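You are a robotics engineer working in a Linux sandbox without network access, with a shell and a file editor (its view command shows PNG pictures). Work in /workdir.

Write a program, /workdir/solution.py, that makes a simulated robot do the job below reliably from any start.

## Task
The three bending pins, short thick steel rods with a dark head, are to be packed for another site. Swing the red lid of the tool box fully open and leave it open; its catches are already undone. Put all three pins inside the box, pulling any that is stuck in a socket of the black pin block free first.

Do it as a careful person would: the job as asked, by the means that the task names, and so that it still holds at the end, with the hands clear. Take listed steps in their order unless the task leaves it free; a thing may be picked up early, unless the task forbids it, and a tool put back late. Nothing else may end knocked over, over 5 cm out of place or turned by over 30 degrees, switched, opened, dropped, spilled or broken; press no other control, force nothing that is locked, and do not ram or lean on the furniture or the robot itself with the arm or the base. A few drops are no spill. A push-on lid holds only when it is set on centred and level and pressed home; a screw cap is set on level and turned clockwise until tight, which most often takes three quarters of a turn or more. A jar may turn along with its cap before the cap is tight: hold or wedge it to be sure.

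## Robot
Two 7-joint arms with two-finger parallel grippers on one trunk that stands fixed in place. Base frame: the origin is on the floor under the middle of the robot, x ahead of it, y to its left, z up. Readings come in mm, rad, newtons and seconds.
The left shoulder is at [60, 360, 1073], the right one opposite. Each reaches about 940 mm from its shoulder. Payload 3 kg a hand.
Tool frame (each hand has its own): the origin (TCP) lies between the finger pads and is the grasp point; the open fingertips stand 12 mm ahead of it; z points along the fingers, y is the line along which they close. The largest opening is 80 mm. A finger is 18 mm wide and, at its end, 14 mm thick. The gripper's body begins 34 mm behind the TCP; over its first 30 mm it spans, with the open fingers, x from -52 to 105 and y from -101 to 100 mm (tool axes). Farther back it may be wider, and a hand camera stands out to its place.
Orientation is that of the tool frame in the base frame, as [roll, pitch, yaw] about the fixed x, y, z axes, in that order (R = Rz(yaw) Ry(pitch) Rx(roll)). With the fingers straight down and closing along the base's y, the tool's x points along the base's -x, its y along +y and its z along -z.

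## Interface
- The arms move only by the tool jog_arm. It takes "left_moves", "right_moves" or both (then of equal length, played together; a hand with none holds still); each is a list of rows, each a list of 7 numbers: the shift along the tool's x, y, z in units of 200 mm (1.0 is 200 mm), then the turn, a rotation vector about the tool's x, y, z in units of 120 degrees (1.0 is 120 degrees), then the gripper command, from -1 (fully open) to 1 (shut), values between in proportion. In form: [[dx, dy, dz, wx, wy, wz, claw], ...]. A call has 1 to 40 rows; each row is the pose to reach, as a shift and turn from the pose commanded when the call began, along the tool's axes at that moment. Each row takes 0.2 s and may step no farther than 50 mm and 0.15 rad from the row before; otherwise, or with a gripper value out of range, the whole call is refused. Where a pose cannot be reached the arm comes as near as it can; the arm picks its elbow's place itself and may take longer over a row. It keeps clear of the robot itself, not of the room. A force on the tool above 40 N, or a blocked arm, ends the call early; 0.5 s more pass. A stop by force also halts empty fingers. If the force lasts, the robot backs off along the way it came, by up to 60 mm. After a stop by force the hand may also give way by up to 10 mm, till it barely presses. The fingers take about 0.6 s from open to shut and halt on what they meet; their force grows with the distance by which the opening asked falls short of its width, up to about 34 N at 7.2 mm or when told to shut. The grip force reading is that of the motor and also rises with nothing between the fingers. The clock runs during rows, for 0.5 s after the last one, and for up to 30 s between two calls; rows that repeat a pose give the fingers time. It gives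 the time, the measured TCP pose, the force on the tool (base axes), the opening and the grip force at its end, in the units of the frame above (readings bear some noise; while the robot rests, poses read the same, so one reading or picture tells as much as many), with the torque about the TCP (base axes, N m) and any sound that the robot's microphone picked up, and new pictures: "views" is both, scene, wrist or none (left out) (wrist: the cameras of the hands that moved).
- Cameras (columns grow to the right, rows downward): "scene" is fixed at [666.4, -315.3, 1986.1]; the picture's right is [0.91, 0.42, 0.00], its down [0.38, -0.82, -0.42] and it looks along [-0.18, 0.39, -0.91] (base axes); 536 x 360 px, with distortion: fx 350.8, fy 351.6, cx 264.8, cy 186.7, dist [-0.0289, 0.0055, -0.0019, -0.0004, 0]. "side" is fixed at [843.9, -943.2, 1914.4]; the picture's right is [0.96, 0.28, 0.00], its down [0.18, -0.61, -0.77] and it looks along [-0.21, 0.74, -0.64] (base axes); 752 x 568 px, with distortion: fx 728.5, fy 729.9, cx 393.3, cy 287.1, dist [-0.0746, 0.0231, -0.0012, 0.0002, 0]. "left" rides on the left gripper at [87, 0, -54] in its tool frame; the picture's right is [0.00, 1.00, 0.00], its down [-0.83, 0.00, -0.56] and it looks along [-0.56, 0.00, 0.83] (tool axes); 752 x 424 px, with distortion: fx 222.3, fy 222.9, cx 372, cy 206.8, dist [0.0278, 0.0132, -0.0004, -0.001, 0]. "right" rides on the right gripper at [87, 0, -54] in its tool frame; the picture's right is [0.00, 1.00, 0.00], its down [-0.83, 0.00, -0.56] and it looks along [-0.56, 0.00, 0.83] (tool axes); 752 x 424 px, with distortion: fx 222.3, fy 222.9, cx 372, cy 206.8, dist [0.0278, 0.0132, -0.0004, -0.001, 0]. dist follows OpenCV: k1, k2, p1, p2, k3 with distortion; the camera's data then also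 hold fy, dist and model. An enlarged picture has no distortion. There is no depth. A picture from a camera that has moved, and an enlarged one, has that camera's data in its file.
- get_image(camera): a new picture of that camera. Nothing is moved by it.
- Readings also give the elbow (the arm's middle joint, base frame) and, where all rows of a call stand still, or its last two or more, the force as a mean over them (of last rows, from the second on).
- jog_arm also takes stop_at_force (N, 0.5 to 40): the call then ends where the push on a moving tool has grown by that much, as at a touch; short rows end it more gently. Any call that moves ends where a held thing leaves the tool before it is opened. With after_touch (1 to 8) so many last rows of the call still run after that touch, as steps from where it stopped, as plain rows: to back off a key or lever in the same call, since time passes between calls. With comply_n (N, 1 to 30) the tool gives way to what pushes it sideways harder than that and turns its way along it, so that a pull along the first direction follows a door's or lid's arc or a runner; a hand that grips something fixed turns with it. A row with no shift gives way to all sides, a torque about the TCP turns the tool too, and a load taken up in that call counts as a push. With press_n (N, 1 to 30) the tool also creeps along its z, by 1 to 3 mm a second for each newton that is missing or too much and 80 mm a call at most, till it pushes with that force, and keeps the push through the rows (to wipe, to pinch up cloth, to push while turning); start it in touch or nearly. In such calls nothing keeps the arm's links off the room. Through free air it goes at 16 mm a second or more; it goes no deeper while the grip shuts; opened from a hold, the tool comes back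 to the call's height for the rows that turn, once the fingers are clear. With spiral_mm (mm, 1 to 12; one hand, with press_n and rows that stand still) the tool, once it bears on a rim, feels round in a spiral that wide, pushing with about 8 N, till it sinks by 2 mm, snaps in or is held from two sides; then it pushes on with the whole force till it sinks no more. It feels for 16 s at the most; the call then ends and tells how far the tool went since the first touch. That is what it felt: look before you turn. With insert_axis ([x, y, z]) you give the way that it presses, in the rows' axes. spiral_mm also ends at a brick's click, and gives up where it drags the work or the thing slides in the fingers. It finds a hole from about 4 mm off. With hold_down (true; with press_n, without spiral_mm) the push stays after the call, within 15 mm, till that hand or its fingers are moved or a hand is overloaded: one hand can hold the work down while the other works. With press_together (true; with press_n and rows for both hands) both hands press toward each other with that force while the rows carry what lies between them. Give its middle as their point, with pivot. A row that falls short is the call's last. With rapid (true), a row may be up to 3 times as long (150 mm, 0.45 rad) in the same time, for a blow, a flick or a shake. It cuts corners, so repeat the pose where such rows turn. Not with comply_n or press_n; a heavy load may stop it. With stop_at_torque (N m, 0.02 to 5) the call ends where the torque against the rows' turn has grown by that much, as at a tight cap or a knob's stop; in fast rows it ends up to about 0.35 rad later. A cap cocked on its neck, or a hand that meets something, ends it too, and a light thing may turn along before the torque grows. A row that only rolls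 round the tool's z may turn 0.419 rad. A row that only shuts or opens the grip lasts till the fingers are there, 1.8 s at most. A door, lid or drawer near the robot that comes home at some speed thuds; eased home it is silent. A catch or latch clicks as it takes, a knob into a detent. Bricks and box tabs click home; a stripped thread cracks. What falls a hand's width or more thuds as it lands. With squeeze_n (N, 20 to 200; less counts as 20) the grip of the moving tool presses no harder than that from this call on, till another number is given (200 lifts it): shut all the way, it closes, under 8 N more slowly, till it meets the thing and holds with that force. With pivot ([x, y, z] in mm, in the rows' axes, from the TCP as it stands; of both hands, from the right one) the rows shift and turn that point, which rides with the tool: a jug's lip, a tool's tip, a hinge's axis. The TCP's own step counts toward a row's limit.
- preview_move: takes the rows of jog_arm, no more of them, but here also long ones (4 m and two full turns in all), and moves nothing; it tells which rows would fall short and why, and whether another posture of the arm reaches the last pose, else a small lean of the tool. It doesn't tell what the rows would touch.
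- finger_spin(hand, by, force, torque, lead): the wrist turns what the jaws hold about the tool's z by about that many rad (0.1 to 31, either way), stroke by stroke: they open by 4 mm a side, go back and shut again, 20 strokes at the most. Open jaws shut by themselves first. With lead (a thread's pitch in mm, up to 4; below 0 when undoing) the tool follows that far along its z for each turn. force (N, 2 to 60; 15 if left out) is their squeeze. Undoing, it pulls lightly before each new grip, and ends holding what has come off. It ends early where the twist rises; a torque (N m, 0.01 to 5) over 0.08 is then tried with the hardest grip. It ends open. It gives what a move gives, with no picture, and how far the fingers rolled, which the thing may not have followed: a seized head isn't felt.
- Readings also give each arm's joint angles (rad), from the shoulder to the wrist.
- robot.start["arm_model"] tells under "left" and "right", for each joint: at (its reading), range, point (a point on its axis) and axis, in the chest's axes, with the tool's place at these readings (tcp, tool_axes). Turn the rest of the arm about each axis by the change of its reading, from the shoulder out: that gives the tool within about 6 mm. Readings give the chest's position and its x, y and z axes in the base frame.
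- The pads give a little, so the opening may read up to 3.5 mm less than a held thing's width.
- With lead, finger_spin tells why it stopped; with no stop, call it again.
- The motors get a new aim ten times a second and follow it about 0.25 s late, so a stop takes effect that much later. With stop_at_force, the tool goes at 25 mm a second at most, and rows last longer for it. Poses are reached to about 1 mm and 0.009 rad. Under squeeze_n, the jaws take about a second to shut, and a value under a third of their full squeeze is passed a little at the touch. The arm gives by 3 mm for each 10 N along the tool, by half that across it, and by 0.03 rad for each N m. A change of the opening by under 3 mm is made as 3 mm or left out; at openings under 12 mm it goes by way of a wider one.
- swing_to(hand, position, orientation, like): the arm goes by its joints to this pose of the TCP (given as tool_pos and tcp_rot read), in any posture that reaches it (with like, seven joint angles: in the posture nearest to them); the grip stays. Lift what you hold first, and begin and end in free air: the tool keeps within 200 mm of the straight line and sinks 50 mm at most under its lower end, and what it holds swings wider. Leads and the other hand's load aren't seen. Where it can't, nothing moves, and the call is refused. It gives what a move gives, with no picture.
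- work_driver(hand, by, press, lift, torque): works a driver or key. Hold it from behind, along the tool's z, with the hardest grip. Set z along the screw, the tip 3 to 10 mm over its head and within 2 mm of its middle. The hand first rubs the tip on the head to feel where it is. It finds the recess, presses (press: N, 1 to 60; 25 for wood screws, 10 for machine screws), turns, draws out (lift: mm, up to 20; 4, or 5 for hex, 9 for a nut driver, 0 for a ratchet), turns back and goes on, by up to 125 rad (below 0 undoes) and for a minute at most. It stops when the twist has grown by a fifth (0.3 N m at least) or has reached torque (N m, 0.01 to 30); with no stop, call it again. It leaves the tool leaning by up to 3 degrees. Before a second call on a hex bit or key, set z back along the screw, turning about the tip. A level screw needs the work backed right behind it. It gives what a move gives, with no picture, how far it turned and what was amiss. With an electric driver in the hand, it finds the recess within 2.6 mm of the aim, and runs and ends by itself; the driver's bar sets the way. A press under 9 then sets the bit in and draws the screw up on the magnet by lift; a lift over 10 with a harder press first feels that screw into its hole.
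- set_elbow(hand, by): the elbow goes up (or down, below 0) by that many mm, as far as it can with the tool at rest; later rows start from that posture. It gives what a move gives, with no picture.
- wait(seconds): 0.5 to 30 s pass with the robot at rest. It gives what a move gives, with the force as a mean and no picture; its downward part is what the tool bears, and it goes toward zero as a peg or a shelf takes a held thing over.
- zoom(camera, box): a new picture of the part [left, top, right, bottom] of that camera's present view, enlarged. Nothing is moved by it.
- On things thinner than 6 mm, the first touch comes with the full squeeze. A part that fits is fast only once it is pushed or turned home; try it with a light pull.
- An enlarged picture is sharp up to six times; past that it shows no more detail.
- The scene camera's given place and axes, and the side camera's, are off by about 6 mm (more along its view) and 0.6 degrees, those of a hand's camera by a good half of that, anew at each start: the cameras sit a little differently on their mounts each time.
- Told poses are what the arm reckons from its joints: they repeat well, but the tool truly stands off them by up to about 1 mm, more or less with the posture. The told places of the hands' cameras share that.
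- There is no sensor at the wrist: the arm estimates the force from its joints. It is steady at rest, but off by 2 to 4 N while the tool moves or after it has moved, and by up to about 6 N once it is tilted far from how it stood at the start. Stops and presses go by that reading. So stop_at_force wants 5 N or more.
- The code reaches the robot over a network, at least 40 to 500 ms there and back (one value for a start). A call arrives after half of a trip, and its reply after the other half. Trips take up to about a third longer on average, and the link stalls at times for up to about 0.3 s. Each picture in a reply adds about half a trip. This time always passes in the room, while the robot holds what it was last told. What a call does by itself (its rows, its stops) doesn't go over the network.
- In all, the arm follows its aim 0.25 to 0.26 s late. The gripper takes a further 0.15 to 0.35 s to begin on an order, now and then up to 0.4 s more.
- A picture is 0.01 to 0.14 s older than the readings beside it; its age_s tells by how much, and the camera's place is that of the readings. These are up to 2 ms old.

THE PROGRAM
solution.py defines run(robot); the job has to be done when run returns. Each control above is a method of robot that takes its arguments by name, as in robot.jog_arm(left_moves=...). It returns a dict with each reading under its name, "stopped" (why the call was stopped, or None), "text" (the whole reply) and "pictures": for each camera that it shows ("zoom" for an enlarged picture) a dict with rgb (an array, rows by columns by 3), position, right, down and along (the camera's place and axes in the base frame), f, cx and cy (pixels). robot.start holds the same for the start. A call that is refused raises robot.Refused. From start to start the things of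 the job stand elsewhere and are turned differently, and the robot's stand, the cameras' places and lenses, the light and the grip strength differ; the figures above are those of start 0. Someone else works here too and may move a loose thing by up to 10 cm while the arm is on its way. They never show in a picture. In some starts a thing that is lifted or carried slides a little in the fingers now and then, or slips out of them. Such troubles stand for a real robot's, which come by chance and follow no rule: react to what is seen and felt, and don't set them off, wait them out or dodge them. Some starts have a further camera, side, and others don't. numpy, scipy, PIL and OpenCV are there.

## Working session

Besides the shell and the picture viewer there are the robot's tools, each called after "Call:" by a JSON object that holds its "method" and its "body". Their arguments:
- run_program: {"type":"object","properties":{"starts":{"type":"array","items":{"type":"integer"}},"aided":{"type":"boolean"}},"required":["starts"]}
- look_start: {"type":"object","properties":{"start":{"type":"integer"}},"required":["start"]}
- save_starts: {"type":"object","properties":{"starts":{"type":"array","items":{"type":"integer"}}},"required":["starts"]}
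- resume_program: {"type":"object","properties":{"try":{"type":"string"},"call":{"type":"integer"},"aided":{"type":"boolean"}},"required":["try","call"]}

Start 0 reads:
clock: 0.0
left_tool_pos: [306.9, 135.7, 1462.3]
left_tcp_rot: [3.141, -0.002, 3.138]
left_ft_force: [0.0, 0.0, 0.0]
left_wrist_torque: [0.0, 0.0, 0.0]
left_opening: 80.0
left_grasp_force: 0.1
left_joint angles: [0.51, -0.377, 0.138, 1.388, 0.059, 2.128, 0.667]
left_elbow: [18.8, 370.0, 1397.0]
right_tool_pos: [390.7, -125.3, 1428.2]
right_tcp_rot: [-3.141, 0.0, -3.141]
right_ft_force: [0.0, 0.0, 0.0]
right_wrist_torque: [0.0, 0.0, 0.0]
right_opening: 80.0
right_grasp_force: 0.0
right_joint angles: [0.52, -0.246, 0.073, 1.384, 0.019, 2.004, 0.599]
right_elbow: [60.0, -352.8, 1400.2]
chest position: [-0.0, 0.0, 1073.0]
chest axes: [[1.0, 0.0, 0.0], [0.0, 1.0, 0.0], [0.0, 0.0, 1.0]]
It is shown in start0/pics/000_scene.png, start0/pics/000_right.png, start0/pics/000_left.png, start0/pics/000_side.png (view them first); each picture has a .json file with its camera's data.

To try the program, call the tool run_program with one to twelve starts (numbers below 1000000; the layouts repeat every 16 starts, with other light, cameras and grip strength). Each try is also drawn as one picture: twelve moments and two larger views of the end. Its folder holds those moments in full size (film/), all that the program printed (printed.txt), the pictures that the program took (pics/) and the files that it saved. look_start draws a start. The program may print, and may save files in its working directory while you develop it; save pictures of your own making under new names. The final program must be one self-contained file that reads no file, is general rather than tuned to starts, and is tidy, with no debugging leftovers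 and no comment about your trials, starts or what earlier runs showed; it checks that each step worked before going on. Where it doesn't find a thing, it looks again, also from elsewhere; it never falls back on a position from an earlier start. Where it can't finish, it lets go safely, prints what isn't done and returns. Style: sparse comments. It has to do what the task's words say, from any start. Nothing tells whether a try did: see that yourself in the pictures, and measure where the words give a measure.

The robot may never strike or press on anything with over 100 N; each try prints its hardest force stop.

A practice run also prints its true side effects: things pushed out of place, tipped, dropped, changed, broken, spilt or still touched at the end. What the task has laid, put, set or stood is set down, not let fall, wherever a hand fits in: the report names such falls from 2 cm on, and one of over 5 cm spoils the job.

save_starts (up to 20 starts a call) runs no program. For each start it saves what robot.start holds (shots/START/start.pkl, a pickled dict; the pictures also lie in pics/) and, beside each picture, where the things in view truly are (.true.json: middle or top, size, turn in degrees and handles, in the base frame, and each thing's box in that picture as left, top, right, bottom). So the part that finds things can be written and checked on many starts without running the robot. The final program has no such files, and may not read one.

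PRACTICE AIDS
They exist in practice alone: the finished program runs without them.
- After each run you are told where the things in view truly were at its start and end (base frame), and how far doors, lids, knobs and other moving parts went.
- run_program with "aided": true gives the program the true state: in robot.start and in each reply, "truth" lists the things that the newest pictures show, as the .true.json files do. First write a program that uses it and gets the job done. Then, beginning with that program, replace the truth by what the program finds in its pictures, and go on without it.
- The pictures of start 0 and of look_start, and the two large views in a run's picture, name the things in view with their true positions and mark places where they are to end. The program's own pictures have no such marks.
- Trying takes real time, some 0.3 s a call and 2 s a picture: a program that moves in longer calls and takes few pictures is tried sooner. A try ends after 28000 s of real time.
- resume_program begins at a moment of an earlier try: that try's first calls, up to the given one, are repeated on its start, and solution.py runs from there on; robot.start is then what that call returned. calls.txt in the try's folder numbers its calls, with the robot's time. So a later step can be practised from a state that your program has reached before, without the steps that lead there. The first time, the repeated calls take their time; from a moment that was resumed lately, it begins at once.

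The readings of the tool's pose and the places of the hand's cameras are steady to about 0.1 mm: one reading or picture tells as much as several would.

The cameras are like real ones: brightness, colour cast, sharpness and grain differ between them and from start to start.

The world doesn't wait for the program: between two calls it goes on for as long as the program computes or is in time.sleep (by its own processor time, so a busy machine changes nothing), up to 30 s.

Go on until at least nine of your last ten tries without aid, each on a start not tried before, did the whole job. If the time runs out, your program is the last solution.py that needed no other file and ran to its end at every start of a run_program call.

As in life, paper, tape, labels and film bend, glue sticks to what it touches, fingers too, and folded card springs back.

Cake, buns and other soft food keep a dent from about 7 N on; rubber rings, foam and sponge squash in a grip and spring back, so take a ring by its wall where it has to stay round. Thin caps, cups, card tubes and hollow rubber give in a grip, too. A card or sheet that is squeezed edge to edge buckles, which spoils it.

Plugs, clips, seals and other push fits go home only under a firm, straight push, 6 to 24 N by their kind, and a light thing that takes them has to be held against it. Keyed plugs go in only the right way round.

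```bash
cd /workdir; ls -laR . | head -50; cat start0/pics/*.json
```

```text
.:
total 16
drwxr-xr-x  4 agent agent 4096 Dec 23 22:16 .
drwxr-xr-x 22 root  root  4096 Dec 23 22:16 ..
drwxr-xr-x  2 agent agent 4096 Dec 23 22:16 pics
drwxr-xr-x  3 agent agent 4096 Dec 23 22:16 start0

./pics:
total 8
drwxr-xr-x 2 agent agent 4096 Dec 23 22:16 .
drwxr-xr-x 4 agent agent 4096 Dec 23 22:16 ..

./start0:
total 12
drwxr-xr-x 3 agent agent 4096 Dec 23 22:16 .
drwxr-xr-x 4 agent agent 4096 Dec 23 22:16 ..
drwxr-xr-x 2 agent agent 4096 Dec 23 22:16 pics

./start0/pics:
total 1752
drwxr-xr-x 2 agent agent   4096 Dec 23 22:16 .
drwxr-xr-x 3 agent agent   4096 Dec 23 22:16 ..
-rw-r--r-- 1 agent agent    273 Jan  1  1970 000_left.json
-rw-r--r-- 1 agent agent 492469 Jan  1  1970 000_left.png
-rw-r--r-- 1 agent agent    272 Jan  1  1970 000_right.json
-rw-r--r-- 1 agent agent 419438 Jan  1  1970 000_right.png
-rw-r--r-- 1 agent agent    276 Jan  1  1970 000_scene.json
-rw-r--r-- 1 agent agent 277324 Jan  1  1970 000_scene.png
-rw-r--r-- 1 agent agent    275 Jan  1  1970 000_side.json
-rw-r--r-- 1 agent agent 573219 Jan  1  1970 000_side.png
{"position": [219.3, 135.4, 1516.7], "right": [0.0024, 1.0, -0.0005], "down": [0.8273, -0.0017, 0.5619], "along": [0.5619, -0.0018, -0.8273], "f": 222.3, "cx": 372.0, "cy": 206.8, "fy": 222.9, "dist": [0.0278, 0.0132, -0.0004, -0.001, 0], "model": "radial", "age_s": 0.024}{"position": [303.8, -125.8, 1480.9], "right": [-0.0007, 1.0, -0.0006], "down": [0.8264, 0.0009, 0.563], "along": [0.563, -0.0001, -0.8264], "f": 222.3, "cx": 372.0, "cy": 206.8, "fy": 222.9, "dist": [0.0278, 0.0132, -0.0004, -0.001, 0], "model": "radial", "age_s": 0.044}{"position": [666.4, -315.3, 1986.1], "right": [0.9095, 0.4157, 0.0], "down": [0.3765, -0.8238, -0.4237], "along":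 [-0.1761, 0.3854, -0.9058], "f": 350.8, "cx": 264.8, "cy": 186.7, "fy": 351.6, "dist": [-0.0289, 0.0055, -0.0019, -0.0004, 0], "model": "radial", "age_s": 0.027}{"position": [843.9, -943.2, 1914.4], "right": [0.9605, 0.2782, 0.0], "down": [0.1772, -0.6119, -0.7708], "along": [-0.2144, 0.7404, -0.6371], "f": 728.5, "cx": 393.3, "cy": 287.1, "fy": 729.9, "dist": [-0.0746, 0.0231, -0.0012, 0.0002, 0], "model": "radial", "age_s": 0.018}
```

View /workdir/start0/pics/000_scene.png

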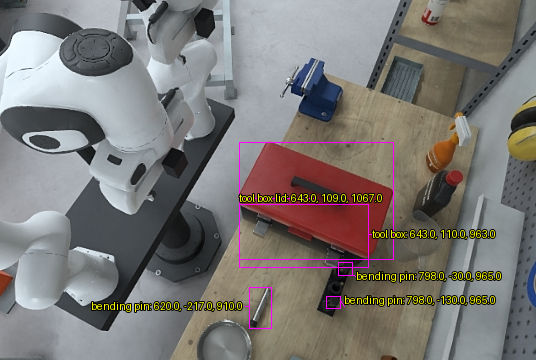

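View /workdir/start0/pics/000_side.png

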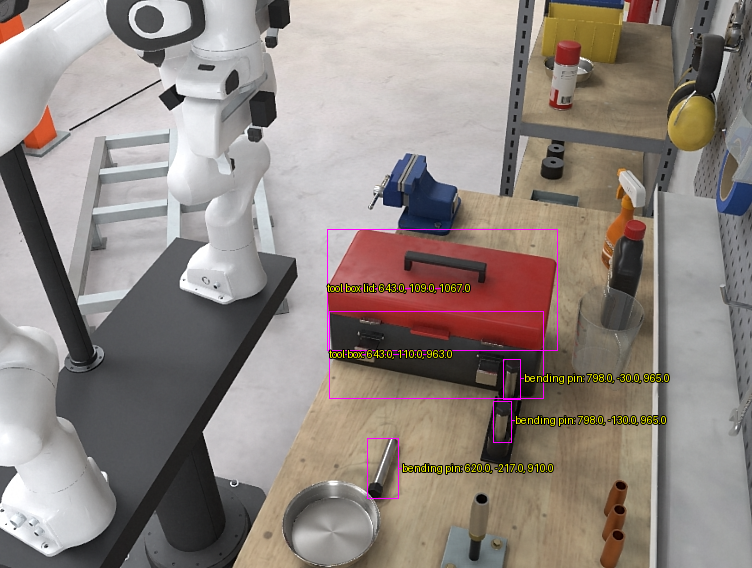

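View /workdir/start0/pics/000_left.png

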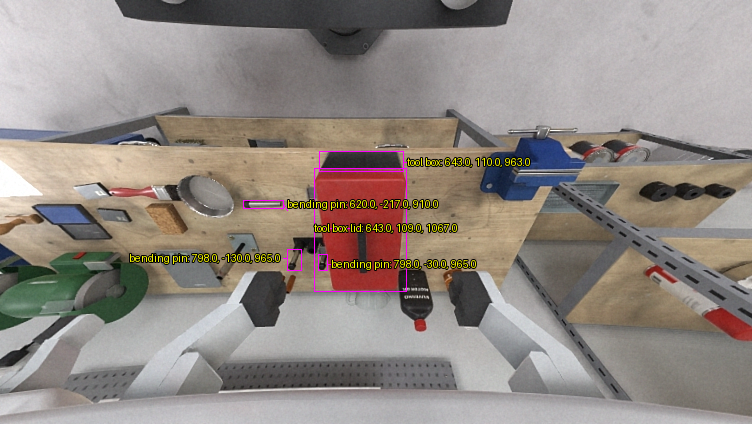

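View /workdir/start0/pics/000_right.png

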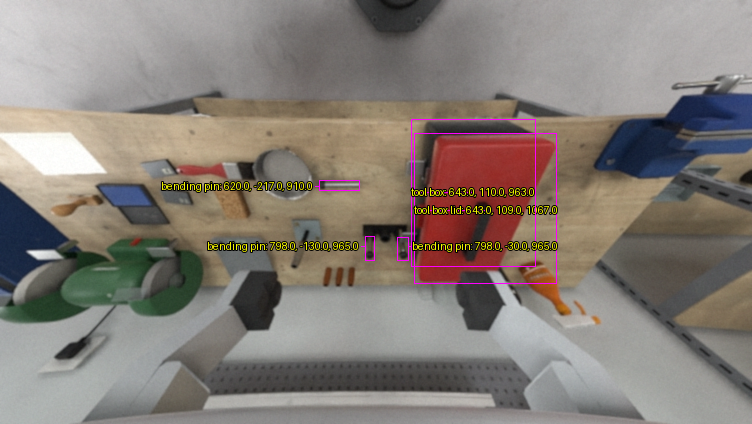

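Call:
{"method": "save_starts", "body": {"starts": [0,1,2,3,4,5,6,7,8,9,10,11,12,13,14,15]}}

```text
shots/0: start.pkl, pics/000_scene.true.json, pics/000_right.true.json, pics/000_left.true.json, pics/000_side.true.json
shots/1: start.pkl, pics/000_scene.true.json, pics/000_right.true.json, pics/000_left.true.json, pics/000_side.true.json
shots/2: start.pkl, pics/000_scene.true.json, pics/000_right.true.json, pics/000_left.true.json, pics/000_side.true.json
shots/3: start.pkl, pics/000_scene.true.json, pics/000_right.true.json, pics/000_left.true.json, pics/000_side.true.json
shots/4: start.pkl, pics/000_scene.true.json, pics/000_right.true.json, pics/000_left.true.json, pics/000_side.true.json
shots/5: start.pkl, pics/000_scene.true.json, pics/000_right.true.json, pics/000_left.true.json, pics/000_side.true.json
shots/6: start.pkl, pics/000_scene.true.json, pics/000_right.true.json, pics/000_left.true.json, pics/000_side.true.json
shots/7: start.pkl, pics/000_scene.true.json, pics/000_right.true.json, pics/000_left.true.json, pics/000_side.true.json
shots/8: start.pkl, pics/000_scene.true.json, pics/000_right.true.json, pics/000_left.true.json, pics/000_side.true.json
shots/9: start.pkl, pics/000_scene.true.json, pics/000_right.true.json, pics/000_left.true.json, pics/000_side.true.json
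shots/10: start.pkl, pics/000_scene.true.json, pics/000_right.true.json, pics/000_left.true.json, pics/000_side.true.json
shots/11: start.pkl, pics/000_scene.true.json, pics/000_right.true.json, pics/000_left.true.json, pics/000_side.true.json
shots/12: start.pkl, pics/000_scene.true.json, pics/000_right.true.json, pics/000_left.true.json, pics/000_side.true.json
shots/13: start.pkl, pics/000_scene.true.json, pics/000_right.true.json, pics/000_left.true.json, pics/000_side.true.json
shots/14: start.pkl, pics/000_scene.true.json, pics/000_right.true.json, pics/000_left.true.json, pics/000_side.true.json
shots/15: start.pkl, pics/000_scene.true.json, pics/000_right.true.json, pics/000_left.true.json, pics/000_side.true.json
```

```bash
cd /workdir; ls -R shots | head -40; nproc; free -g; python3 -c "import cv2, scipy, numpy, sys; print(cv2.__version__, scipy.__version__, numpy.__version__, sys.version)"; pip list 2>/dev/null
```

```text
shots:
0
1
10
11
12
13
14
15
2
3
4
5
6
7
8
9

shots/0:
pics
start.pkl

shots/0/pics:
000_left.json
000_left.png
000_left.true.json
000_right.json
000_right.png
000_right.true.json
000_scene.json
000_scene.png
000_scene.true.json
000_side.json
000_side.png
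000_side.true.json

shots/1:
pics
start.pkl

2
               total        used        free      shared  buff/cache   available
Mem:               3           0           3           0           0           3
Swap:              0           0           0
4.12.0 1.16.1 2.3.5 3.13.15 (main, Aug  5 2026, 12:25:43) [GCC 15.3.0]
```

```bash
cd /workdir; cat shots/0/pics/000_side.true.json; echo; python3 -c "
import pickle
s=pickle.load(open('shots/0/start.pkl','rb'))
for k,v in s.items():
    if k=='pictures':
        for c,p in v.items(): print(c,{a:(b if a!='rgb' else b.shape) for a,b in p.items()})
    else: print(k,':',v)
"
```

```text
{"time_s": 0.0, "things": [{"name": "tool box lid", "centre": [643.0, 109.0, 1067.0], "handles": [[644.0, -2.0, 1030.0]], "moves": "turns", "axis": [-1.0, -0.01, 0.0], "pivot": [642.0, 218.0, 1024.0], "now": -0.0, "shut_open": [0.0, 105.0], "box": [327, 229, 557, 350]}, {"name": "bending pin", "centre": [798.0, -130.0, 965.0], "size": [26.0, 23.0, 115.0], "yaw": 0.0, "tilt": 0, "foot_top_z": [908.0, 1023.0], "box": [493, 401, 511, 442]}, {"name": "tool box", "centre": [643.0, 110.0, 963.0], "size": [400.0, 223.0, 127.0], "yaw": 0.0, "tilt": 0, "foot_top_z": [900.0, 1027.0], "box": [329, 311, 543, 398]}, {"name": "bending pin", "centre": [798.0, -30.0, 965.0], "size": [26.0, 23.0, 115.0], "yaw": 0.0, "tilt": 0, "foot_top_z": [908.0, 1023.0], "box": [503, 359, 520, 399]}, {"name": "bending pin", "centre": [620.0, -217.0, 910.0], "size": [26.0, 23.0, 115.0], "yaw": 0.0, "tilt": 89, "foot_top_z": [898.0, 923.0], "box": [367, 438, 398, 498]}]}
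stopped : None
text : clock: 0.0
left_tool_pos: [306.9, 135.7, 1462.3]
left_tcp_rot: [3.141, -0.002, 3.138]
left_ft_force: [0.0, 0.0, 0.0]
left_wrist_torque: [0.0, 0.0, 0.0]
left_opening: 80.0
left_grasp_force: 0.1
left_joint angles: [0.51, -0.377, 0.138, 1.388, 0.059, 2.128, 0.667]
left_elbow: [18.8, 370.0, 1397.0]
right_tool_pos: [390.7, -125.3, 1428.2]
right_tcp_rot: [-3.141, 0.0, -3.141]
right_ft_force: [0.0, 0.0, 0.0]
right_wrist_torque: [0.0, 0.0, 0.0]
right_opening: 80.0
right_grasp_force: 0.0
right_joint angles: [0.52, -0.246, 0.073, 1.384, 0.019, 2.004, 0.599]
right_elbow: [60.0, -352.8, 1400.2]
chest position: [-0.0, 0.0, 1073.0]
chest axes: [[1.0, 0.0, 0.0], [0.0, 1.0, 0.0], [0.0, 0.0, 1.0]]
clock : 0.0
left_tool_pos : [306.9, 135.7, 1462.3]
left_tcp_rot : [3.141, -0.002, 3.138]
left_ft_force : [0.0, 0.0, 0.0]
left_wrist_torque : [0.0, 0.0, 0.0]
left_opening : 80.0
left_grasp_force : 0.1
left_joint angles : [0.51, -0.377, 0.138, 1.388, 0.059, 2.128, 0.667]
left_elbow : [18.8, 370.0, 1397.0]
right_tool_pos : [390.7, -125.3, 1428.2]
right_tcp_rot : [-3.141, 0.0, -3.141]
right_ft_force : [0.0, 0.0, 0.0]
right_wrist_torque : [0.0, 0.0, 0.0]
right_opening : 80.0
right_grasp_force : 0.0
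right_joint angles : [0.52, -0.246, 0.073, 1.384, 0.019, 2.004, 0.599]
right_elbow : [60.0, -352.8, 1400.2]
chest position : [-0.0, 0.0, 1073.0]
chest axes : [[1.0, 0.0, 0.0], [0.0, 1.0, 0.0], [0.0, 0.0, 1.0]]
scene {'position': array([ 666.4, -315.3, 1986.1]), 'right': array([0.9095, 0.4157, 0.    ]), 'down': array([ 0.3765, -0.8238, -0.4237]), 'along': array([-0.1761,  0.3854, -0.9058]), 'f': 350.8, 'cx': 264.8, 'cy': 186.7, 'fy': 351.6, 'dist': array([-0.0289,  0.0055, -0.0019, -0.0004,  0.    ]), 'model': 'radial', 'age_s': 0.027, 'rgb': (360, 536, 3)}
right {'position': array([ 303.8, -125.8, 1480.9]), 'right': array([-7.e-04,  1.e+00, -6.e-04]), 'down': array([0.8264, 0.0009, 0.563 ]), 'along': array([ 5.630e-01, -1.000e-04, -8.264e-01]), 'f': 222.3, 'cx': 372.0, 'cy': 206.8, 'fy': 222.9, 'dist': array([ 0.0278,  0.0132, -0.0004, -0.001 ,  0.    ]), 'model': 'radial', 'age_s': 0.044, 'rgb': (424, 752, 3)}
left {'position': array([ 219.3,  135.4, 1516.7]), 'right': array([ 2.4e-03,  1.0e+00, -5.0e-04]), 'down': array([ 0.8273, -0.0017,  0.5619]), 'along': array([ 0.5619, -0.0018, -0.8273]), 'f': 222.3, 'cx': 372.0, 'cy': 206.8, 'fy': 222.9, 'dist': array([ 0.0278,  0.0132, -0.0004, -0.001 ,  0.    ]), 'model': 'radial', 'age_s': 0.024, 'rgb': (424, 752, 3)}
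side {'position': array([ 843.9, -943.2, 1914.4]), 'right': array([0.9605, 0.2782, 0.    ]), 'down': array([ 0.1772, -0.6119, -0.7708]), 'along': array([-0.2144,  0.7404, -0.6371]), 'f': 728.5, 'cx': 393.3, 'cy': 287.1, 'fy': 729.9, 'dist': array([-0.0746,  0.0231, -0.0012,  0.0002,  0.    ]), 'model': 'radial', 'age_s': 0.018, 'rgb': (568, 752, 3)}
arm_model : {'left': {'at': [0.51033, -0.37647, 0.13736, 1.38719, 0.06021, 2.12756, 0.66741], 'range': [[-2.86234, 2.86234], [-1.72788, 1.72788], [-2.86234, 2.86234], [0.10472, 3.03687], [-2.86234, 2.86234], [-0.57596, 3.12414], [-3.64774, 2.07694]], 'point': [[60.0, 360.0, 0.0], [60.0, 360.0, 0.0], [-41.4, 416.7, 293.9], [19.4, 369.8, 323.9], [238.1, 190.5, 596.5], [238.1, 190.5, 596.5], [306.9, 135.8, 489.4]], 'axis': [[0.0, 0.0, -1.0], [0.4885, 0.8726, 0.0], [0.3208, -0.1796, -0.93], [0.595, 0.8021, 0.0504], [-0.666, 0.5272, -0.5277], [0.621, 0.7838, -0.0007], [0.0011, 0.0, 1.0]], 'slides': [False, False, False, False, False, False, False], 'tcp': [306.8, 135.8, 389.4], 'tool_axes': [[-1.0, 0.0027, 0.0011], [0.0027, 1.0, 0.0], [-0.0011, 0.0, -1.0]]}, 'right': {'at': [0.51976, -0.24592, 0.07278, 1.38335, 0.01972, 2.00311, 0.5983], 'range': [[-2.86234, 2.86234], [-1.72788, 1.72788], [-2.86234, 2.86234], [0.10472, 3.03687], [-2.86234, 2.86234], [-0.57596, 3.12414], [-3.64774, 2.07694]], 'point': [[60.0, -360.0, 0.0], [60.0, -360.0, 0.0], [-6.7, -398.2, 306.5], [59.5, -353.4, 326.5], [318.1, -175.1, 562.4], [318.1, -175.1, 562.4], [390.8, -125.4, 455.4]], 'axis': [[0.0, 0.0, 1.0], [-0.4967, 0.8679, 0.0], [-0.2112, -0.1209, 0.9699], [-0.5566, 0.8306, -0.0177], [0.75, 0.5116, 0.4193], [-0.5636, 0.8261, 0.0002], [0.0002, 0.0003, -1.0]], 'slides': [False, False, False, False, False, False, False], 'tcp': [390.8, -125.4, 355.4], 'tool_axes':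 [[-1.0, -0.0004, -0.0002], [-0.0004, 1.0, 0.0003], [0.0002, 0.0003, -1.0]]}}
```

```bash
cd /workdir; python3 -c "
import json,glob,pickle
for i in range(16):
    d={}
    s=pickle.load(open(f'shots/{i}/start.pkl','rb'))
    print('==',i, s['left_tool_pos'], s['right_tool_pos'], s['chest position'], s['pictures']['scene']['position'], s['pictures']['side']['position'])
    seen=set()
    for c in ['side','scene','left','right']:
        t=json.load(open(f'shots/{i}/pics/000_{c}.true.json'))
        t=t if isinstance(t,list) else t.get('things',t)
        for o in t:
            o=dict(o); o.pop('box',None)
            k=json.dumps(o)
            if k not in seen: seen.add(k); print('  ',k)
"
```

```text
== 0 [306.9, 135.7, 1462.3] [390.7, -125.3, 1428.2] [-0.0, 0.0, 1073.0] [ 666.4 -315.3 1986.1] [ 843.9 -943.2 1914.4]
   {"name": "tool box lid", "centre": [643.0, 109.0, 1067.0], "handles": [[644.0, -2.0, 1030.0]], "moves": "turns", "axis": [-1.0, -0.01, 0.0], "pivot": [642.0, 218.0, 1024.0], "now": -0.0, "shut_open": [0.0, 105.0]}
   {"name": "bending pin", "centre": [798.0, -130.0, 965.0], "size": [26.0, 23.0, 115.0], "yaw": 0.0, "tilt": 0, "foot_top_z": [908.0, 1023.0]}
   {"name": "tool box", "centre": [643.0, 110.0, 963.0], "size": [400.0, 223.0, 127.0], "yaw": 0.0, "tilt": 0, "foot_top_z": [900.0, 1027.0]}
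   {"name": "bending pin", "centre": [798.0, -30.0, 965.0], "size": [26.0, 23.0, 115.0], "yaw": 0.0, "tilt": 0, "foot_top_z": [908.0, 1023.0]}
   {"name": "bending pin", "centre": [620.0, -217.0, 910.0], "size": [26.0, 23.0, 115.0], "yaw": 0.0, "tilt": 89, "foot_top_z": [898.0, 923.0]}
== 1 [318.5, 108.0, 1457.3] [422.9, -237.9, 1375.1] [-0.2, -0.0, 1072.9] [ 266.2  429.7 2311.9] [ 205.5 1178.2 2267.1]
   {"name": "tool box lid", "centre": [472.0, 111.0, 1067.0], "handles": [[361.0, 114.0, 1030.0]], "moves": "turns", "axis": [0.02, 1.0, 0.0], "pivot": [581.0, 108.0, 1024.0], "now": -0.0, "shut_open": [0.0, 105.0]}
   {"name": "bending pin", "centre": [698.0, -180.0, 965.0], "size": [26.0, 23.0, 115.0], "yaw": 0.0, "tilt": 0, "foot_top_z": [908.0, 1023.0]}
   {"name": "tool box", "centre": [473.0, 111.0, 963.0], "size": [400.0, 223.0, 127.0], "yaw": -91.0, "tilt": 0, "foot_top_z": [900.0, 1027.0]}
   {"name": "bending pin", "centre": [698.0, -80.0, 965.0], "size": [26.0, 23.0, 115.0], "yaw": 0.0, "tilt": 0, "foot_top_z": [908.0, 1023.0]}
   {"name": "bending pin", "centre": [520.0, -267.0, 910.0], "size": [26.0, 23.0, 115.0], "yaw": 0.0, "tilt": 89, "foot_top_z": [898.0, 923.0]}
== 2 [442.7, 198.2, 1409.2] [537.0, -211.0, 1353.6] [-0.1, -0.1, 1073.1] [ 125.    -9.1 2037.1] [-129.7 -598.7 2108.8]
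   {"name": "tool box lid", "centre": [511.0, 193.0, 1067.0], "handles": [[407.0, 231.0, 1030.0]], "moves": "turns", "axis": [0.34, 0.94, 0.0], "pivot": [614.0, 156.0, 1024.0], "now": -0.0, "shut_open": [0.0, 105.0]}
   {"name": "bending pin", "centre": [698.0, -180.0, 965.0], "size": [26.0, 23.0, 115.0], "yaw": 0.0, "tilt": 0, "foot_top_z": [908.0, 1023.0]}
   {"name": "tool box", "centre": [513.0, 193.0, 963.0], "size": [400.0, 223.0, 127.0], "yaw": -110.0, "tilt": 0, "foot_top_z": [900.0, 1027.0]}
   {"name": "bending pin", "centre": [698.0, -80.0, 965.0], "size": [26.0, 23.0, 115.0], "yaw": 0.0, "tilt": 0, "foot_top_z": [908.0, 1023.0]}
   {"name": "bending pin", "centre": [520.0, -267.0, 910.0], "size": [26.0, 23.0, 115.0], "yaw": 0.0, "tilt": 89, "foot_top_z": [898.0, 923.0]}
   {"name": "spattered gas nozzle", "centre": [698.0, -390.0, 1022.0], "size": [26.0, 26.0, 73.0], "yaw": 0.0, "tilt": 0, "foot_top_z": [985.0, 1058.0]}
   {"name": "right tool box catch", "centre": [350.0, 133.0, 986.0], "handles": [[333.0, 139.0, 976.0]], "moves": "turns", "axis": [-0.34, -0.94, 0.0], "pivot": [372.0, 125.0, 993.0], "now": 90.0, "shut_open": [0.0, 90.0]}
   {"name": "masking tape", "centre": [953.0, -85.0, 1444.0], "size": [112.0, 112.0, 25.0], "yaw": 80.0, "tilt": 93, "foot_top_z": [1375.0, 1513.0]}
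   {"name": "left tool box catch", "centre": [427.0, 343.0, 986.0], "handles": [[410.0, 349.0, 976.0]], "moves": "turns", "axis": [-0.34, -0.94, 0.0], "pivot": [449.0, 335.0, 993.0], "now": 90.0, "shut_open": [0.0, 90.0]}
== 3 [381.9, 149.4, 1420.6] [318.7, -105.9, 1439.3] [0.1, -0.1, 1073.0] [ 610.5   45.7 2044.6] [ 821.2  743.8 2107.5]
   {"name": "tool box lid", "centre": [559.0, 191.0, 1067.0], "handles": [[577.0, 301.0, 1030.0]], "moves": "turns", "axis": [0.99, -0.16, 0.0], "pivot": [542.0, 83.0, 1024.0], "now": -0.0, "shut_open": [0.0, 105.0]}
   {"name": "bending pin", "centre": [748.0, -180.0, 965.0], "size": [26.0, 23.0, 115.0], "yaw": 0.0, "tilt": 0, "foot_top_z": [908.0, 1023.0]}
   {"name": "tool box", "centre": [559.0, 190.0, 963.0], "size": [400.0, 223.0, 127.0], "yaw": 171.0, "tilt": 0, "foot_top_z": [900.0, 1027.0]}
   {"name": "bending pin", "centre": [748.0, -80.0, 965.0], "size": [26.0, 23.0, 115.0], "yaw": 0.0, "tilt": 0, "foot_top_z": [908.0, 1023.0]}
   {"name": "bending pin", "centre": [570.0, -267.0, 910.0], "size": [26.0, 23.0, 115.0], "yaw": 0.0, "tilt": 89, "foot_top_z": [898.0, 923.0]}
== 4 [342.1, 226.9, 1470.2] [318.3, -106.8, 1455.1] [-0.1, 0.0, 1073.0] [ 549.2   -4.5 2081.4] [ 717.8 -595.8 1724. ]
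   {"name": "tool box lid", "centre": [522.0, 226.0, 1067.0], "handles": [[624.0, 180.0, 1030.0]], "moves": "turns", "axis": [-0.41, -0.91, 0.0], "pivot": [424.0, 271.0, 1024.0], "now": -0.0, "shut_open": [0.0, 105.0]}
   {"name": "bending pin", "centre": [698.0, -130.0, 965.0], "size": [26.0, 23.0, 115.0], "yaw": 0.0, "tilt": 0, "foot_top_z": [908.0, 1023.0]}
   {"name": "tool box", "centre": [521.0, 226.0, 963.0], "size": [400.0, 223.0, 127.0], "yaw": 66.0, "tilt": 0, "foot_top_z": [900.0, 1027.0]}
   {"name": "bending pin", "centre": [698.0, -30.0, 965.0], "size": [26.0, 23.0, 115.0], "yaw": 0.0, "tilt": 0, "foot_top_z": [908.0, 1023.0]}
   {"name": "bending pin", "centre": [520.0, -217.0, 910.0], "size": [26.0, 23.0, 115.0], "yaw": 0.0, "tilt": 89, "foot_top_z": [898.0, 923.0]}
== 5 [451.8, 176.6, 1403.8] [374.7, -167.7, 1428.6] [0.2, 0.0, 1073.0] [ 551.2 -237.5 2060.5] [ 879.8 -760.3 2127.3]
   {"name": "tool box lid", "centre": [560.0, 232.0, 1067.0], "handles": [[589.0, 125.0, 1030.0]], "moves": "turns", "axis": [-0.97, -0.26, 0.0], "pivot": [532.0, 337.0, 1024.0], "now": -0.0, "shut_open": [0.0, 105.0]}
   {"name": "bending pin", "centre": [748.0, -230.0, 965.0], "size": [26.0, 23.0, 115.0], "yaw": 0.0, "tilt": 0, "foot_top_z": [908.0, 1023.0]}
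   {"name": "tool box", "centre": [559.0, 234.0, 963.0], "size": [400.0, 223.0, 127.0], "yaw": 15.0, "tilt": 0, "foot_top_z": [900.0, 1027.0]}
   {"name": "bending pin", "centre": [748.0, -130.0, 965.0], "size": [26.0, 23.0, 115.0], "yaw": 0.0, "tilt": 0, "foot_top_z": [908.0, 1023.0]}
   {"name": "bending pin", "centre": [570.0, -317.0, 910.0], "size": [26.0, 23.0, 115.0], "yaw": 0.0, "tilt": 89, "foot_top_z": [898.0, 923.0]}
   {"name": "left tool box catch", "centre": [485.0, 77.0, 986.0], "handles": [[490.0, 60.0, 976.0]], "moves": "turns", "axis": [0.97, 0.26, 0.0], "pivot": [479.0, 100.0, 993.0], "now": 90.0, "shut_open": [0.0, 90.0]}
== 6 [460.7, 152.5, 1376.7] [369.0, -181.7, 1445.9] [-0.1, 0.0, 1073.1] [ 516.3 -235.5 2056.1] [ 313.5  711.3 1679.9]
   {"name": "tool box lid", "centre": [560.0, 180.0, 1067.0], "handles": [[603.0, 283.0, 1030.0]], "moves": "turns", "axis": [0.92, -0.39, 0.0], "pivot": [518.0, 80.0, 1024.0], "now": -0.0, "shut_open": [0.0, 105.0]}
   {"name": "bending pin", "centre": [748.0, -230.0, 965.0], "size": [26.0, 23.0, 115.0], "yaw": 0.0, "tilt": 0, "foot_top_z": [908.0, 1023.0]}
   {"name": "tool box", "centre": [560.0, 179.0, 963.0], "size": [400.0, 223.0, 127.0], "yaw": 157.0, "tilt": 0, "foot_top_z": [900.0, 1027.0]}
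   {"name": "bending pin", "centre": [748.0, -130.0, 965.0], "size": [26.0, 23.0, 115.0], "yaw": 0.0, "tilt": 0, "foot_top_z": [908.0, 1023.0]}
   {"name": "bending pin", "centre": [570.0, -317.0, 910.0], "size": [26.0, 23.0, 115.0], "yaw": 0.0, "tilt": 89, "foot_top_z": [898.0, 923.0]}
   {"name": "right tool box catch", "centre": [507.0, 344.0, 986.0], "handles": [[514.0, 361.0, 976.0]], "moves": "turns", "axis": [-0.92, 0.39, 0.0], "pivot": [498.0, 323.0, 993.0], "now": 90.0, "shut_open": [0.0, 90.0]}
== 7 [296.6, 157.7, 1475.7] [386.4, -138.3, 1407.4] [0.1, 0.1, 1073.0] [ 632.6  -75.5 2102.7] [ 816.1 -591.5 1850.8]
   {"name": "tool box lid", "centre": [592.0, 217.0, 1067.0], "handles": [[581.0, 107.0, 1030.0]], "moves": "turns", "axis": [-1.0, 0.1, 0.0], "pivot": [602.0, 325.0, 1024.0], "now": -0.0, "shut_open": [0.0, 105.0]}
   {"name": "bending pin", "centre": [748.0, -230.0, 965.0], "size": [26.0, 23.0, 115.0], "yaw": 0.0, "tilt": 0, "foot_top_z": [908.0, 1023.0]}
   {"name": "tool box", "centre": [592.0, 218.0, 963.0], "size": [400.0, 223.0, 127.0], "yaw": -6.0, "tilt": 0, "foot_top_z": [900.0, 1027.0]}
   {"name": "bending pin", "centre": [748.0, -130.0, 965.0], "size": [26.0, 23.0, 115.0], "yaw": 0.0, "tilt": 0, "foot_top_z": [908.0, 1023.0]}
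   {"name": "bending pin", "centre": [570.0, -317.0, 910.0], "size": [26.0, 23.0, 115.0], "yaw": 0.0, "tilt": 89, "foot_top_z": [898.0, 923.0]}
== 8 [418.7, 245.0, 1379.8] [399.2, -94.8, 1411.1] [-0.1, 0.0, 1073.1] [ 689.1 -254.2 2011.8] [ 734.1  731.3 1677.9]
   {"name": "tool box lid", "centre": [591.0, 213.0, 1067.0], "handles": [[571.0, 322.0, 1030.0]], "moves": "turns", "axis": [0.98, 0.19, 0.0], "pivot": [612.0, 106.0, 1024.0], "now": -0.0, "shut_open": [0.0, 105.0]}
   {"name": "bending pin", "centre": [748.0, -180.0, 965.0], "size": [26.0, 23.0, 115.0], "yaw": 0.0, "tilt": 0, "foot_top_z": [908.0, 1023.0]}
   {"name": "tool box", "centre": [592.0, 212.0, 963.0], "size": [400.0, 223.0, 127.0], "yaw": -169.0, "tilt": 0, "foot_top_z": [900.0, 1027.0]}
   {"name": "bending pin", "centre": [748.0, -80.0, 965.0], "size": [26.0, 23.0, 115.0], "yaw": 0.0, "tilt": 0, "foot_top_z": [908.0, 1023.0]}
   {"name": "bending pin", "centre": [570.0, -267.0, 910.0], "size": [26.0, 23.0, 115.0], "yaw": 0.0, "tilt": 89, "foot_top_z": [898.0, 923.0]}
   {"name": "right tool box catch", "centre": [457.0, 320.0, 986.0], "handles": [[454.0, 338.0, 976.0]], "moves": "turns", "axis": [-0.98, -0.19, 0.0], "pivot": [461.0, 297.0, 993.0], "now": 90.0, "shut_open": [0.0, 90.0]}
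== 9 [394.9, 109.3, 1416.0] [426.1, -231.4, 1423.1] [0.1, -0.1, 1072.9] [ 407.1 -328.2 2003.2] [-134.3 -881.5 1842.6]
   {"name": "tool box lid", "centre": [556.0, 110.0, 1067.0], "handles": [[445.0, 105.0, 1030.0]], "moves": "turns", "axis": [-0.04, 1.0, 0.0], "pivot": [665.0, 114.0, 1024.0], "now": -0.0, "shut_open": [0.0, 105.0]}
   {"name": "bending pin", "centre": [698.0, -230.0, 965.0], "size": [26.0, 23.0, 115.0], "yaw": 0.0, "tilt": 0, "foot_top_z": [908.0, 1023.0]}
   {"name": "tool box", "centre": [557.0, 110.0, 963.0], "size": [400.0, 223.0, 127.0], "yaw": -88.0, "tilt": 0, "foot_top_z": [900.0, 1027.0]}
   {"name": "bending pin", "centre": [698.0, -130.0, 965.0], "size": [26.0, 23.0, 115.0], "yaw": 0.0, "tilt": 0, "foot_top_z": [908.0, 1023.0]}
   {"name": "bending pin", "centre": [520.0, -317.0, 910.0], "size": [26.0, 23.0, 115.0], "yaw": 0.0, "tilt": 89, "foot_top_z": [898.0, 923.0]}
   {"name": "left tool box catch", "centre": [421.0, 216.0, 986.0], "handles": [[403.0, 216.0, 976.0]], "moves": "turns", "axis": [0.04, -1.0, 0.0], "pivot": [444.0, 217.0, 993.0], "now": 90.0, "shut_open": [0.0, 90.0]}
   {"name": "right tool box catch", "centre": [430.0, -7.0, 986.0], "handles": [[413.0, -8.0, 976.0]], "moves": "turns", "axis": [0.04, -1.0, 0.0], "pivot": [454.0, -7.0, 993.0], "now": 90.0, "shut_open": [0.0, 90.0]}
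== 10 [411.4, 256.1, 1448.7] [387.4, -135.3, 1414.7] [0.0, 0.2, 1072.9] [ 607.6 -230.1 2058.7] [ 224.4  776.8 1650.1]
   {"name": "tool box lid", "centre": [577.0, 237.0, 1067.0], "handles": [[531.0, 339.0, 1030.0]], "moves": "turns", "axis": [0.91, 0.41, 0.0], "pivot": [622.0, 138.0, 1024.0], "now": -0.0, "shut_open": [0.0, 105.0]}
   {"name": "bending pin", "centre": [748.0, -180.0, 965.0], "size": [26.0, 23.0, 115.0], "yaw": 0.0, "tilt": 0, "foot_top_z": [908.0, 1023.0]}
   {"name": "tool box", "centre": [577.0, 236.0, 963.0], "size": [400.0, 223.0, 127.0], "yaw": -156.0, "tilt": 0, "foot_top_z": [900.0, 1027.0]}
   {"name": "bending pin", "centre": [748.0, -80.0, 965.0], "size": [26.0, 23.0, 115.0], "yaw": 0.0, "tilt": 0, "foot_top_z": [908.0, 1023.0]}
   {"name": "bending pin", "centre": [570.0, -267.0, 910.0], "size": [26.0, 23.0, 115.0], "yaw": 0.0, "tilt": 89, "foot_top_z": [898.0, 923.0]}
== 11 [455.8, 166.5, 1378.4] [350.6, -213.6, 1465.9] [0.1, -0.1, 1073.0] [ 406.9 -119.6 2072.1] [ 308.6  645.5 1745.2]
   {"name": "tool box lid", "centre": [508.0, 107.0, 1067.0], "handles": [[397.0, 104.0, 1030.0]], "moves": "turns", "axis": [-0.03, 1.0, 0.0], "pivot": [617.0, 110.0, 1024.0], "now": -0.0, "shut_open": [0.0, 105.0]}
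   {"name": "bending pin", "centre": [748.0, -230.0, 965.0], "size": [26.0, 23.0, 115.0], "yaw": 0.0, "tilt": 0, "foot_top_z": [908.0, 1023.0]}
   {"name": "tool box", "centre": [509.0, 107.0, 963.0], "size": [400.0, 223.0, 127.0], "yaw": -88.0, "tilt": 0, "foot_top_z": [900.0, 1027.0]}
   {"name": "bending pin", "centre": [748.0, -130.0, 965.0], "size": [26.0, 23.0, 115.0], "yaw": 0.0, "tilt": 0, "foot_top_z": [908.0, 1023.0]}
   {"name": "bending pin", "centre": [570.0, -317.0, 910.0], "size": [26.0, 23.0, 115.0], "yaw": 0.0, "tilt": 89, "foot_top_z": [898.0, 923.0]}
   {"name": "left tool box catch", "centre": [374.0, 215.0, 986.0], "handles": [[356.0, 214.0, 976.0]], "moves": "turns", "axis": [0.03, -1.0, 0.0], "pivot": [398.0, 216.0, 993.0], "now": 90.0, "shut_open": [0.0, 90.0]}
   {"name": "right tool box catch", "centre": [381.0, -9.0, 986.0], "handles": [[363.0, -9.0, 976.0]], "moves": "turns", "axis": [0.03, -1.0, 0.0], "pivot": [404.0, -8.0, 993.0], "now": 90.0, "shut_open": [0.0, 90.0]}
== 12 [447.1, 299.3, 1392.3] [328.9, -71.8, 1430.9] [0.2, 0.1, 1073.1] [ 429.    86.1 2129.5] [ 368.8 -589.6 1825.2]
   {"name": "tool box lid", "centre": [628.0, 306.0, 1067.0], "handles": [[519.0, 325.0, 1030.0]], "moves": "turns", "axis": [0.17, 0.99, 0.0], "pivot": [736.0, 288.0, 1024.0], "now": -0.0, "shut_open": [0.0, 105.0]}
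   {"name": "bending pin", "centre": [748.0, -180.0, 965.0], "size": [26.0, 23.0, 115.0], "yaw": 0.0, "tilt": 0, "foot_top_z": [908.0, 1023.0]}
   {"name": "tool box", "centre": [629.0, 306.0, 963.0], "size": [400.0, 223.0, 127.0], "yaw": -100.0, "tilt": 0, "foot_top_z": [900.0, 1027.0]}
   {"name": "bending pin", "centre": [748.0, -80.0, 965.0], "size": [26.0, 23.0, 115.0], "yaw": 0.0, "tilt": 0, "foot_top_z": [908.0, 1023.0]}
   {"name": "bending pin", "centre": [570.0, -267.0, 910.0], "size": [26.0, 23.0, 115.0], "yaw": 0.0, "tilt": 89, "foot_top_z": [898.0, 923.0]}
   {"name": "right tool box catch", "centre": [481.0, 218.0, 986.0], "handles": [[463.0, 221.0, 976.0]], "moves": "turns", "axis": [-0.17, -0.99, 0.0], "pivot": [504.0, 214.0, 993.0], "now": 90.0, "shut_open": [0.0, 90.0]}
   {"name": "left tool box catch", "centre": [518.0, 439.0, 986.0], "handles": [[500.0, 442.0, 976.0]], "moves": "turns", "axis": [-0.17, -0.99, 0.0], "pivot": [541.0, 435.0, 993.0], "now": 90.0, "shut_open": [0.0, 90.0]}
== 13 [423.3, 237.8, 1391.6] [312.3, -124.1, 1482.2] [0.0, -0.0, 1072.8] [ 712.4 -295.5 2012.8] [ 471.5  934.9 1937.7]
   {"name": "tool box lid", "centre": [621.0, 146.0, 1067.0], "handles": [[616.0, 257.0, 1030.0]], "moves": "turns", "axis": [1.0, 0.05, 0.0], "pivot": [626.0, 37.0, 1024.0], "now": -0.0, "shut_open": [0.0, 105.0]}
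   {"name": "bending pin", "centre": [798.0, -180.0, 965.0], "size": [26.0, 23.0, 115.0], "yaw": 0.0, "tilt": 0, "foot_top_z": [908.0, 1023.0]}
   {"name": "tool box", "centre": [621.0, 145.0, 963.0], "size": [400.0, 223.0, 127.0], "yaw": -177.0, "tilt": 0, "foot_top_z": [900.0, 1027.0]}
   {"name": "bending pin", "centre": [798.0, -80.0, 965.0], "size": [26.0, 23.0, 115.0], "yaw": 0.0, "tilt": 0, "foot_top_z": [908.0, 1023.0]}
   {"name": "bending pin", "centre": [620.0, -267.0, 910.0], "size": [26.0, 23.0, 115.0], "yaw": 0.0, "tilt": 89, "foot_top_z": [898.0, 923.0]}
   {"name": "right tool box catch", "centre": [503.0, 271.0, 986.0], "handles": [[502.0, 289.0, 976.0]], "moves": "turns", "axis": [-1.0, -0.05, 0.0], "pivot": [504.0, 248.0, 993.0], "now": 90.0, "shut_open": [0.0, 90.0]}
== 14 [427.2, 230.8, 1405.6] [327.5, -76.2, 1430.9] [-0.1, -0.0, 1072.9] [ 621.  -270.3 2025.5] [ 748.3  770.1 1709.6]
   {"name": "tool box lid", "centre": [572.0, 317.0, 1067.0], "handles": [[566.0, 428.0, 1030.0]], "moves": "turns", "axis": [1.0, 0.05, 0.0], "pivot": [578.0, 208.0, 1024.0], "now": -0.0, "shut_open": [0.0, 105.0]}
   {"name": "bending pin", "centre": [748.0, -180.0, 965.0], "size": [26.0, 23.0, 115.0], "yaw": 0.0, "tilt": 0, "foot_top_z": [908.0, 1023.0]}
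   {"name": "tool box", "centre": [572.0, 316.0, 963.0], "size": [400.0, 223.0, 127.0], "yaw": -177.0, "tilt": 0, "foot_top_z": [900.0, 1027.0]}
   {"name": "bending pin", "centre": [748.0, -80.0, 965.0], "size": [26.0, 23.0, 115.0], "yaw": 0.0, "tilt": 0, "foot_top_z": [908.0, 1023.0]}
   {"name": "bending pin", "centre": [570.0, -267.0, 910.0], "size": [26.0, 23.0, 115.0], "yaw": 0.0, "tilt": 89, "foot_top_z": [898.0, 923.0]}
== 15 [399.0, 96.4, 1411.0] [437.7, -208.9, 1427.5] [0.1, 0.1, 1073.0] [ 542.9  -48.7 2049.8] [ 338.   586.9 1783. ]
   {"name": "tool box lid", "centre": [519.0, 95.0, 1067.0], "handles": [[408.0, 105.0, 1030.0]], "moves": "turns", "axis": [0.09, 1.0, 0.0], "pivot": [628.0, 86.0, 1024.0], "now": -0.0, "shut_open": [0.0, 105.0]}
   {"name": "bending pin", "centre": [748.0, -230.0, 965.0], "size": [26.0, 23.0, 115.0], "yaw": 0.0, "tilt": 0, "foot_top_z": [908.0, 1023.0]}
   {"name": "tool box", "centre": [520.0, 95.0, 963.0], "size": [400.0, 223.0, 127.0], "yaw": -95.0, "tilt": 0, "foot_top_z": [900.0, 1027.0]}
   {"name": "bending pin", "centre": [748.0, -130.0, 965.0], "size": [26.0, 23.0, 115.0], "yaw": 0.0, "tilt": 0, "foot_top_z": [908.0, 1023.0]}
   {"name": "bending pin", "centre": [570.0, -317.0, 910.0], "size": [26.0, 23.0, 115.0], "yaw": 0.0, "tilt": 89, "foot_top_z": [898.0, 923.0]}
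   {"name": "right tool box catch", "centre": [379.0, -5.0, 986.0], "handles": [[362.0, -3.0, 976.0]], "moves": "turns", "axis": [-0.09, -1.0, 0.0], "pivot": [403.0, -7.0, 993.0], "now": 90.0, "shut_open": [0.0, 90.0]}
   {"name": "left tool box catch", "centre": [399.0, 218.0, 986.0], "handles": [[381.0, 220.0, 976.0]], "moves": "turns", "axis": [-0.09, -1.0, 0.0], "pivot": [422.0, 216.0, 993.0], "now": 90.0, "shut_open": [0.0, 90.0]}
```

```bash
cd /workdir; mkdir -p view; python3 -c "
import cv2, numpy as np
for c,n,sc in [('side',4,1.0),('scene',8,1.0),('left',8,1.0),('right',8,1.0)]:
  for k in range(0,16,n):
    ims=[]
    for i in range(k,k+n):
        im=cv2.imread(f'shots/{i}/pics/000_{c}.png')
        if c=='side': im=cv2.resize(im,(752,568))
        elif c=='scene': im=cv2.resize(im,(536,360))
        else: im=cv2.resize(im,(752,424))
        cv2.putText(im,str(i),(5,25),0,0.9,(0,255,255),2)
        ims.append(im)
    rows=[np.hstack(ims[j:j+2]) for j in range(0,n,2)]
    cv2.imwrite(f'view/{c}_{k}.png',np.vstack(rows))
for i in range(16):
    print(i,[cv2.imread(f'shots/{i}/pics/000_{c}.png').shape for c in ['side','scene','left','right']])
"
```

```text
0 [(568, 752, 3), (360, 536, 3), (424, 752, 3), (424, 752, 3)]
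1 [(568, 752, 3), (360, 536, 3), (424, 752, 3), (424, 752, 3)]
2 [(568, 752, 3), (360, 536, 3), (424, 752, 3), (424, 752, 3)]
3 [(568, 752, 3), (360, 536, 3), (424, 752, 3), (424, 752, 3)]
4 [(568, 752, 3), (360, 536, 3), (424, 752, 3), (424, 752, 3)]
5 [(568, 752, 3), (360, 536, 3), (424, 752, 3), (424, 752, 3)]
6 [(568, 752, 3), (360, 536, 3), (424, 752, 3), (424, 752, 3)]
7 [(568, 752, 3), (360, 536, 3), (424, 752, 3), (424, 752, 3)]
8 [(568, 752, 3), (360, 536, 3), (424, 752, 3), (424, 752, 3)]
9 [(568, 752, 3), (360, 536, 3), (424, 752, 3), (424, 752, 3)]
10 [(568, 752, 3), (360, 536, 3), (424, 752, 3), (424, 752, 3)]
11 [(568, 752, 3), (360, 536, 3), (424, 752, 3), (424, 752, 3)]
12 [(568, 752, 3), (360, 536, 3), (424, 752, 3), (424, 752, 3)]
13 [(568, 752, 3), (360, 536, 3), (424, 752, 3), (424, 752, 3)]
14 [(568, 752, 3), (360, 536, 3), (424, 752, 3), (424, 752, 3)]
15 [(568, 752, 3), (360, 536, 3), (424, 752, 3), (424, 752, 3)]
```

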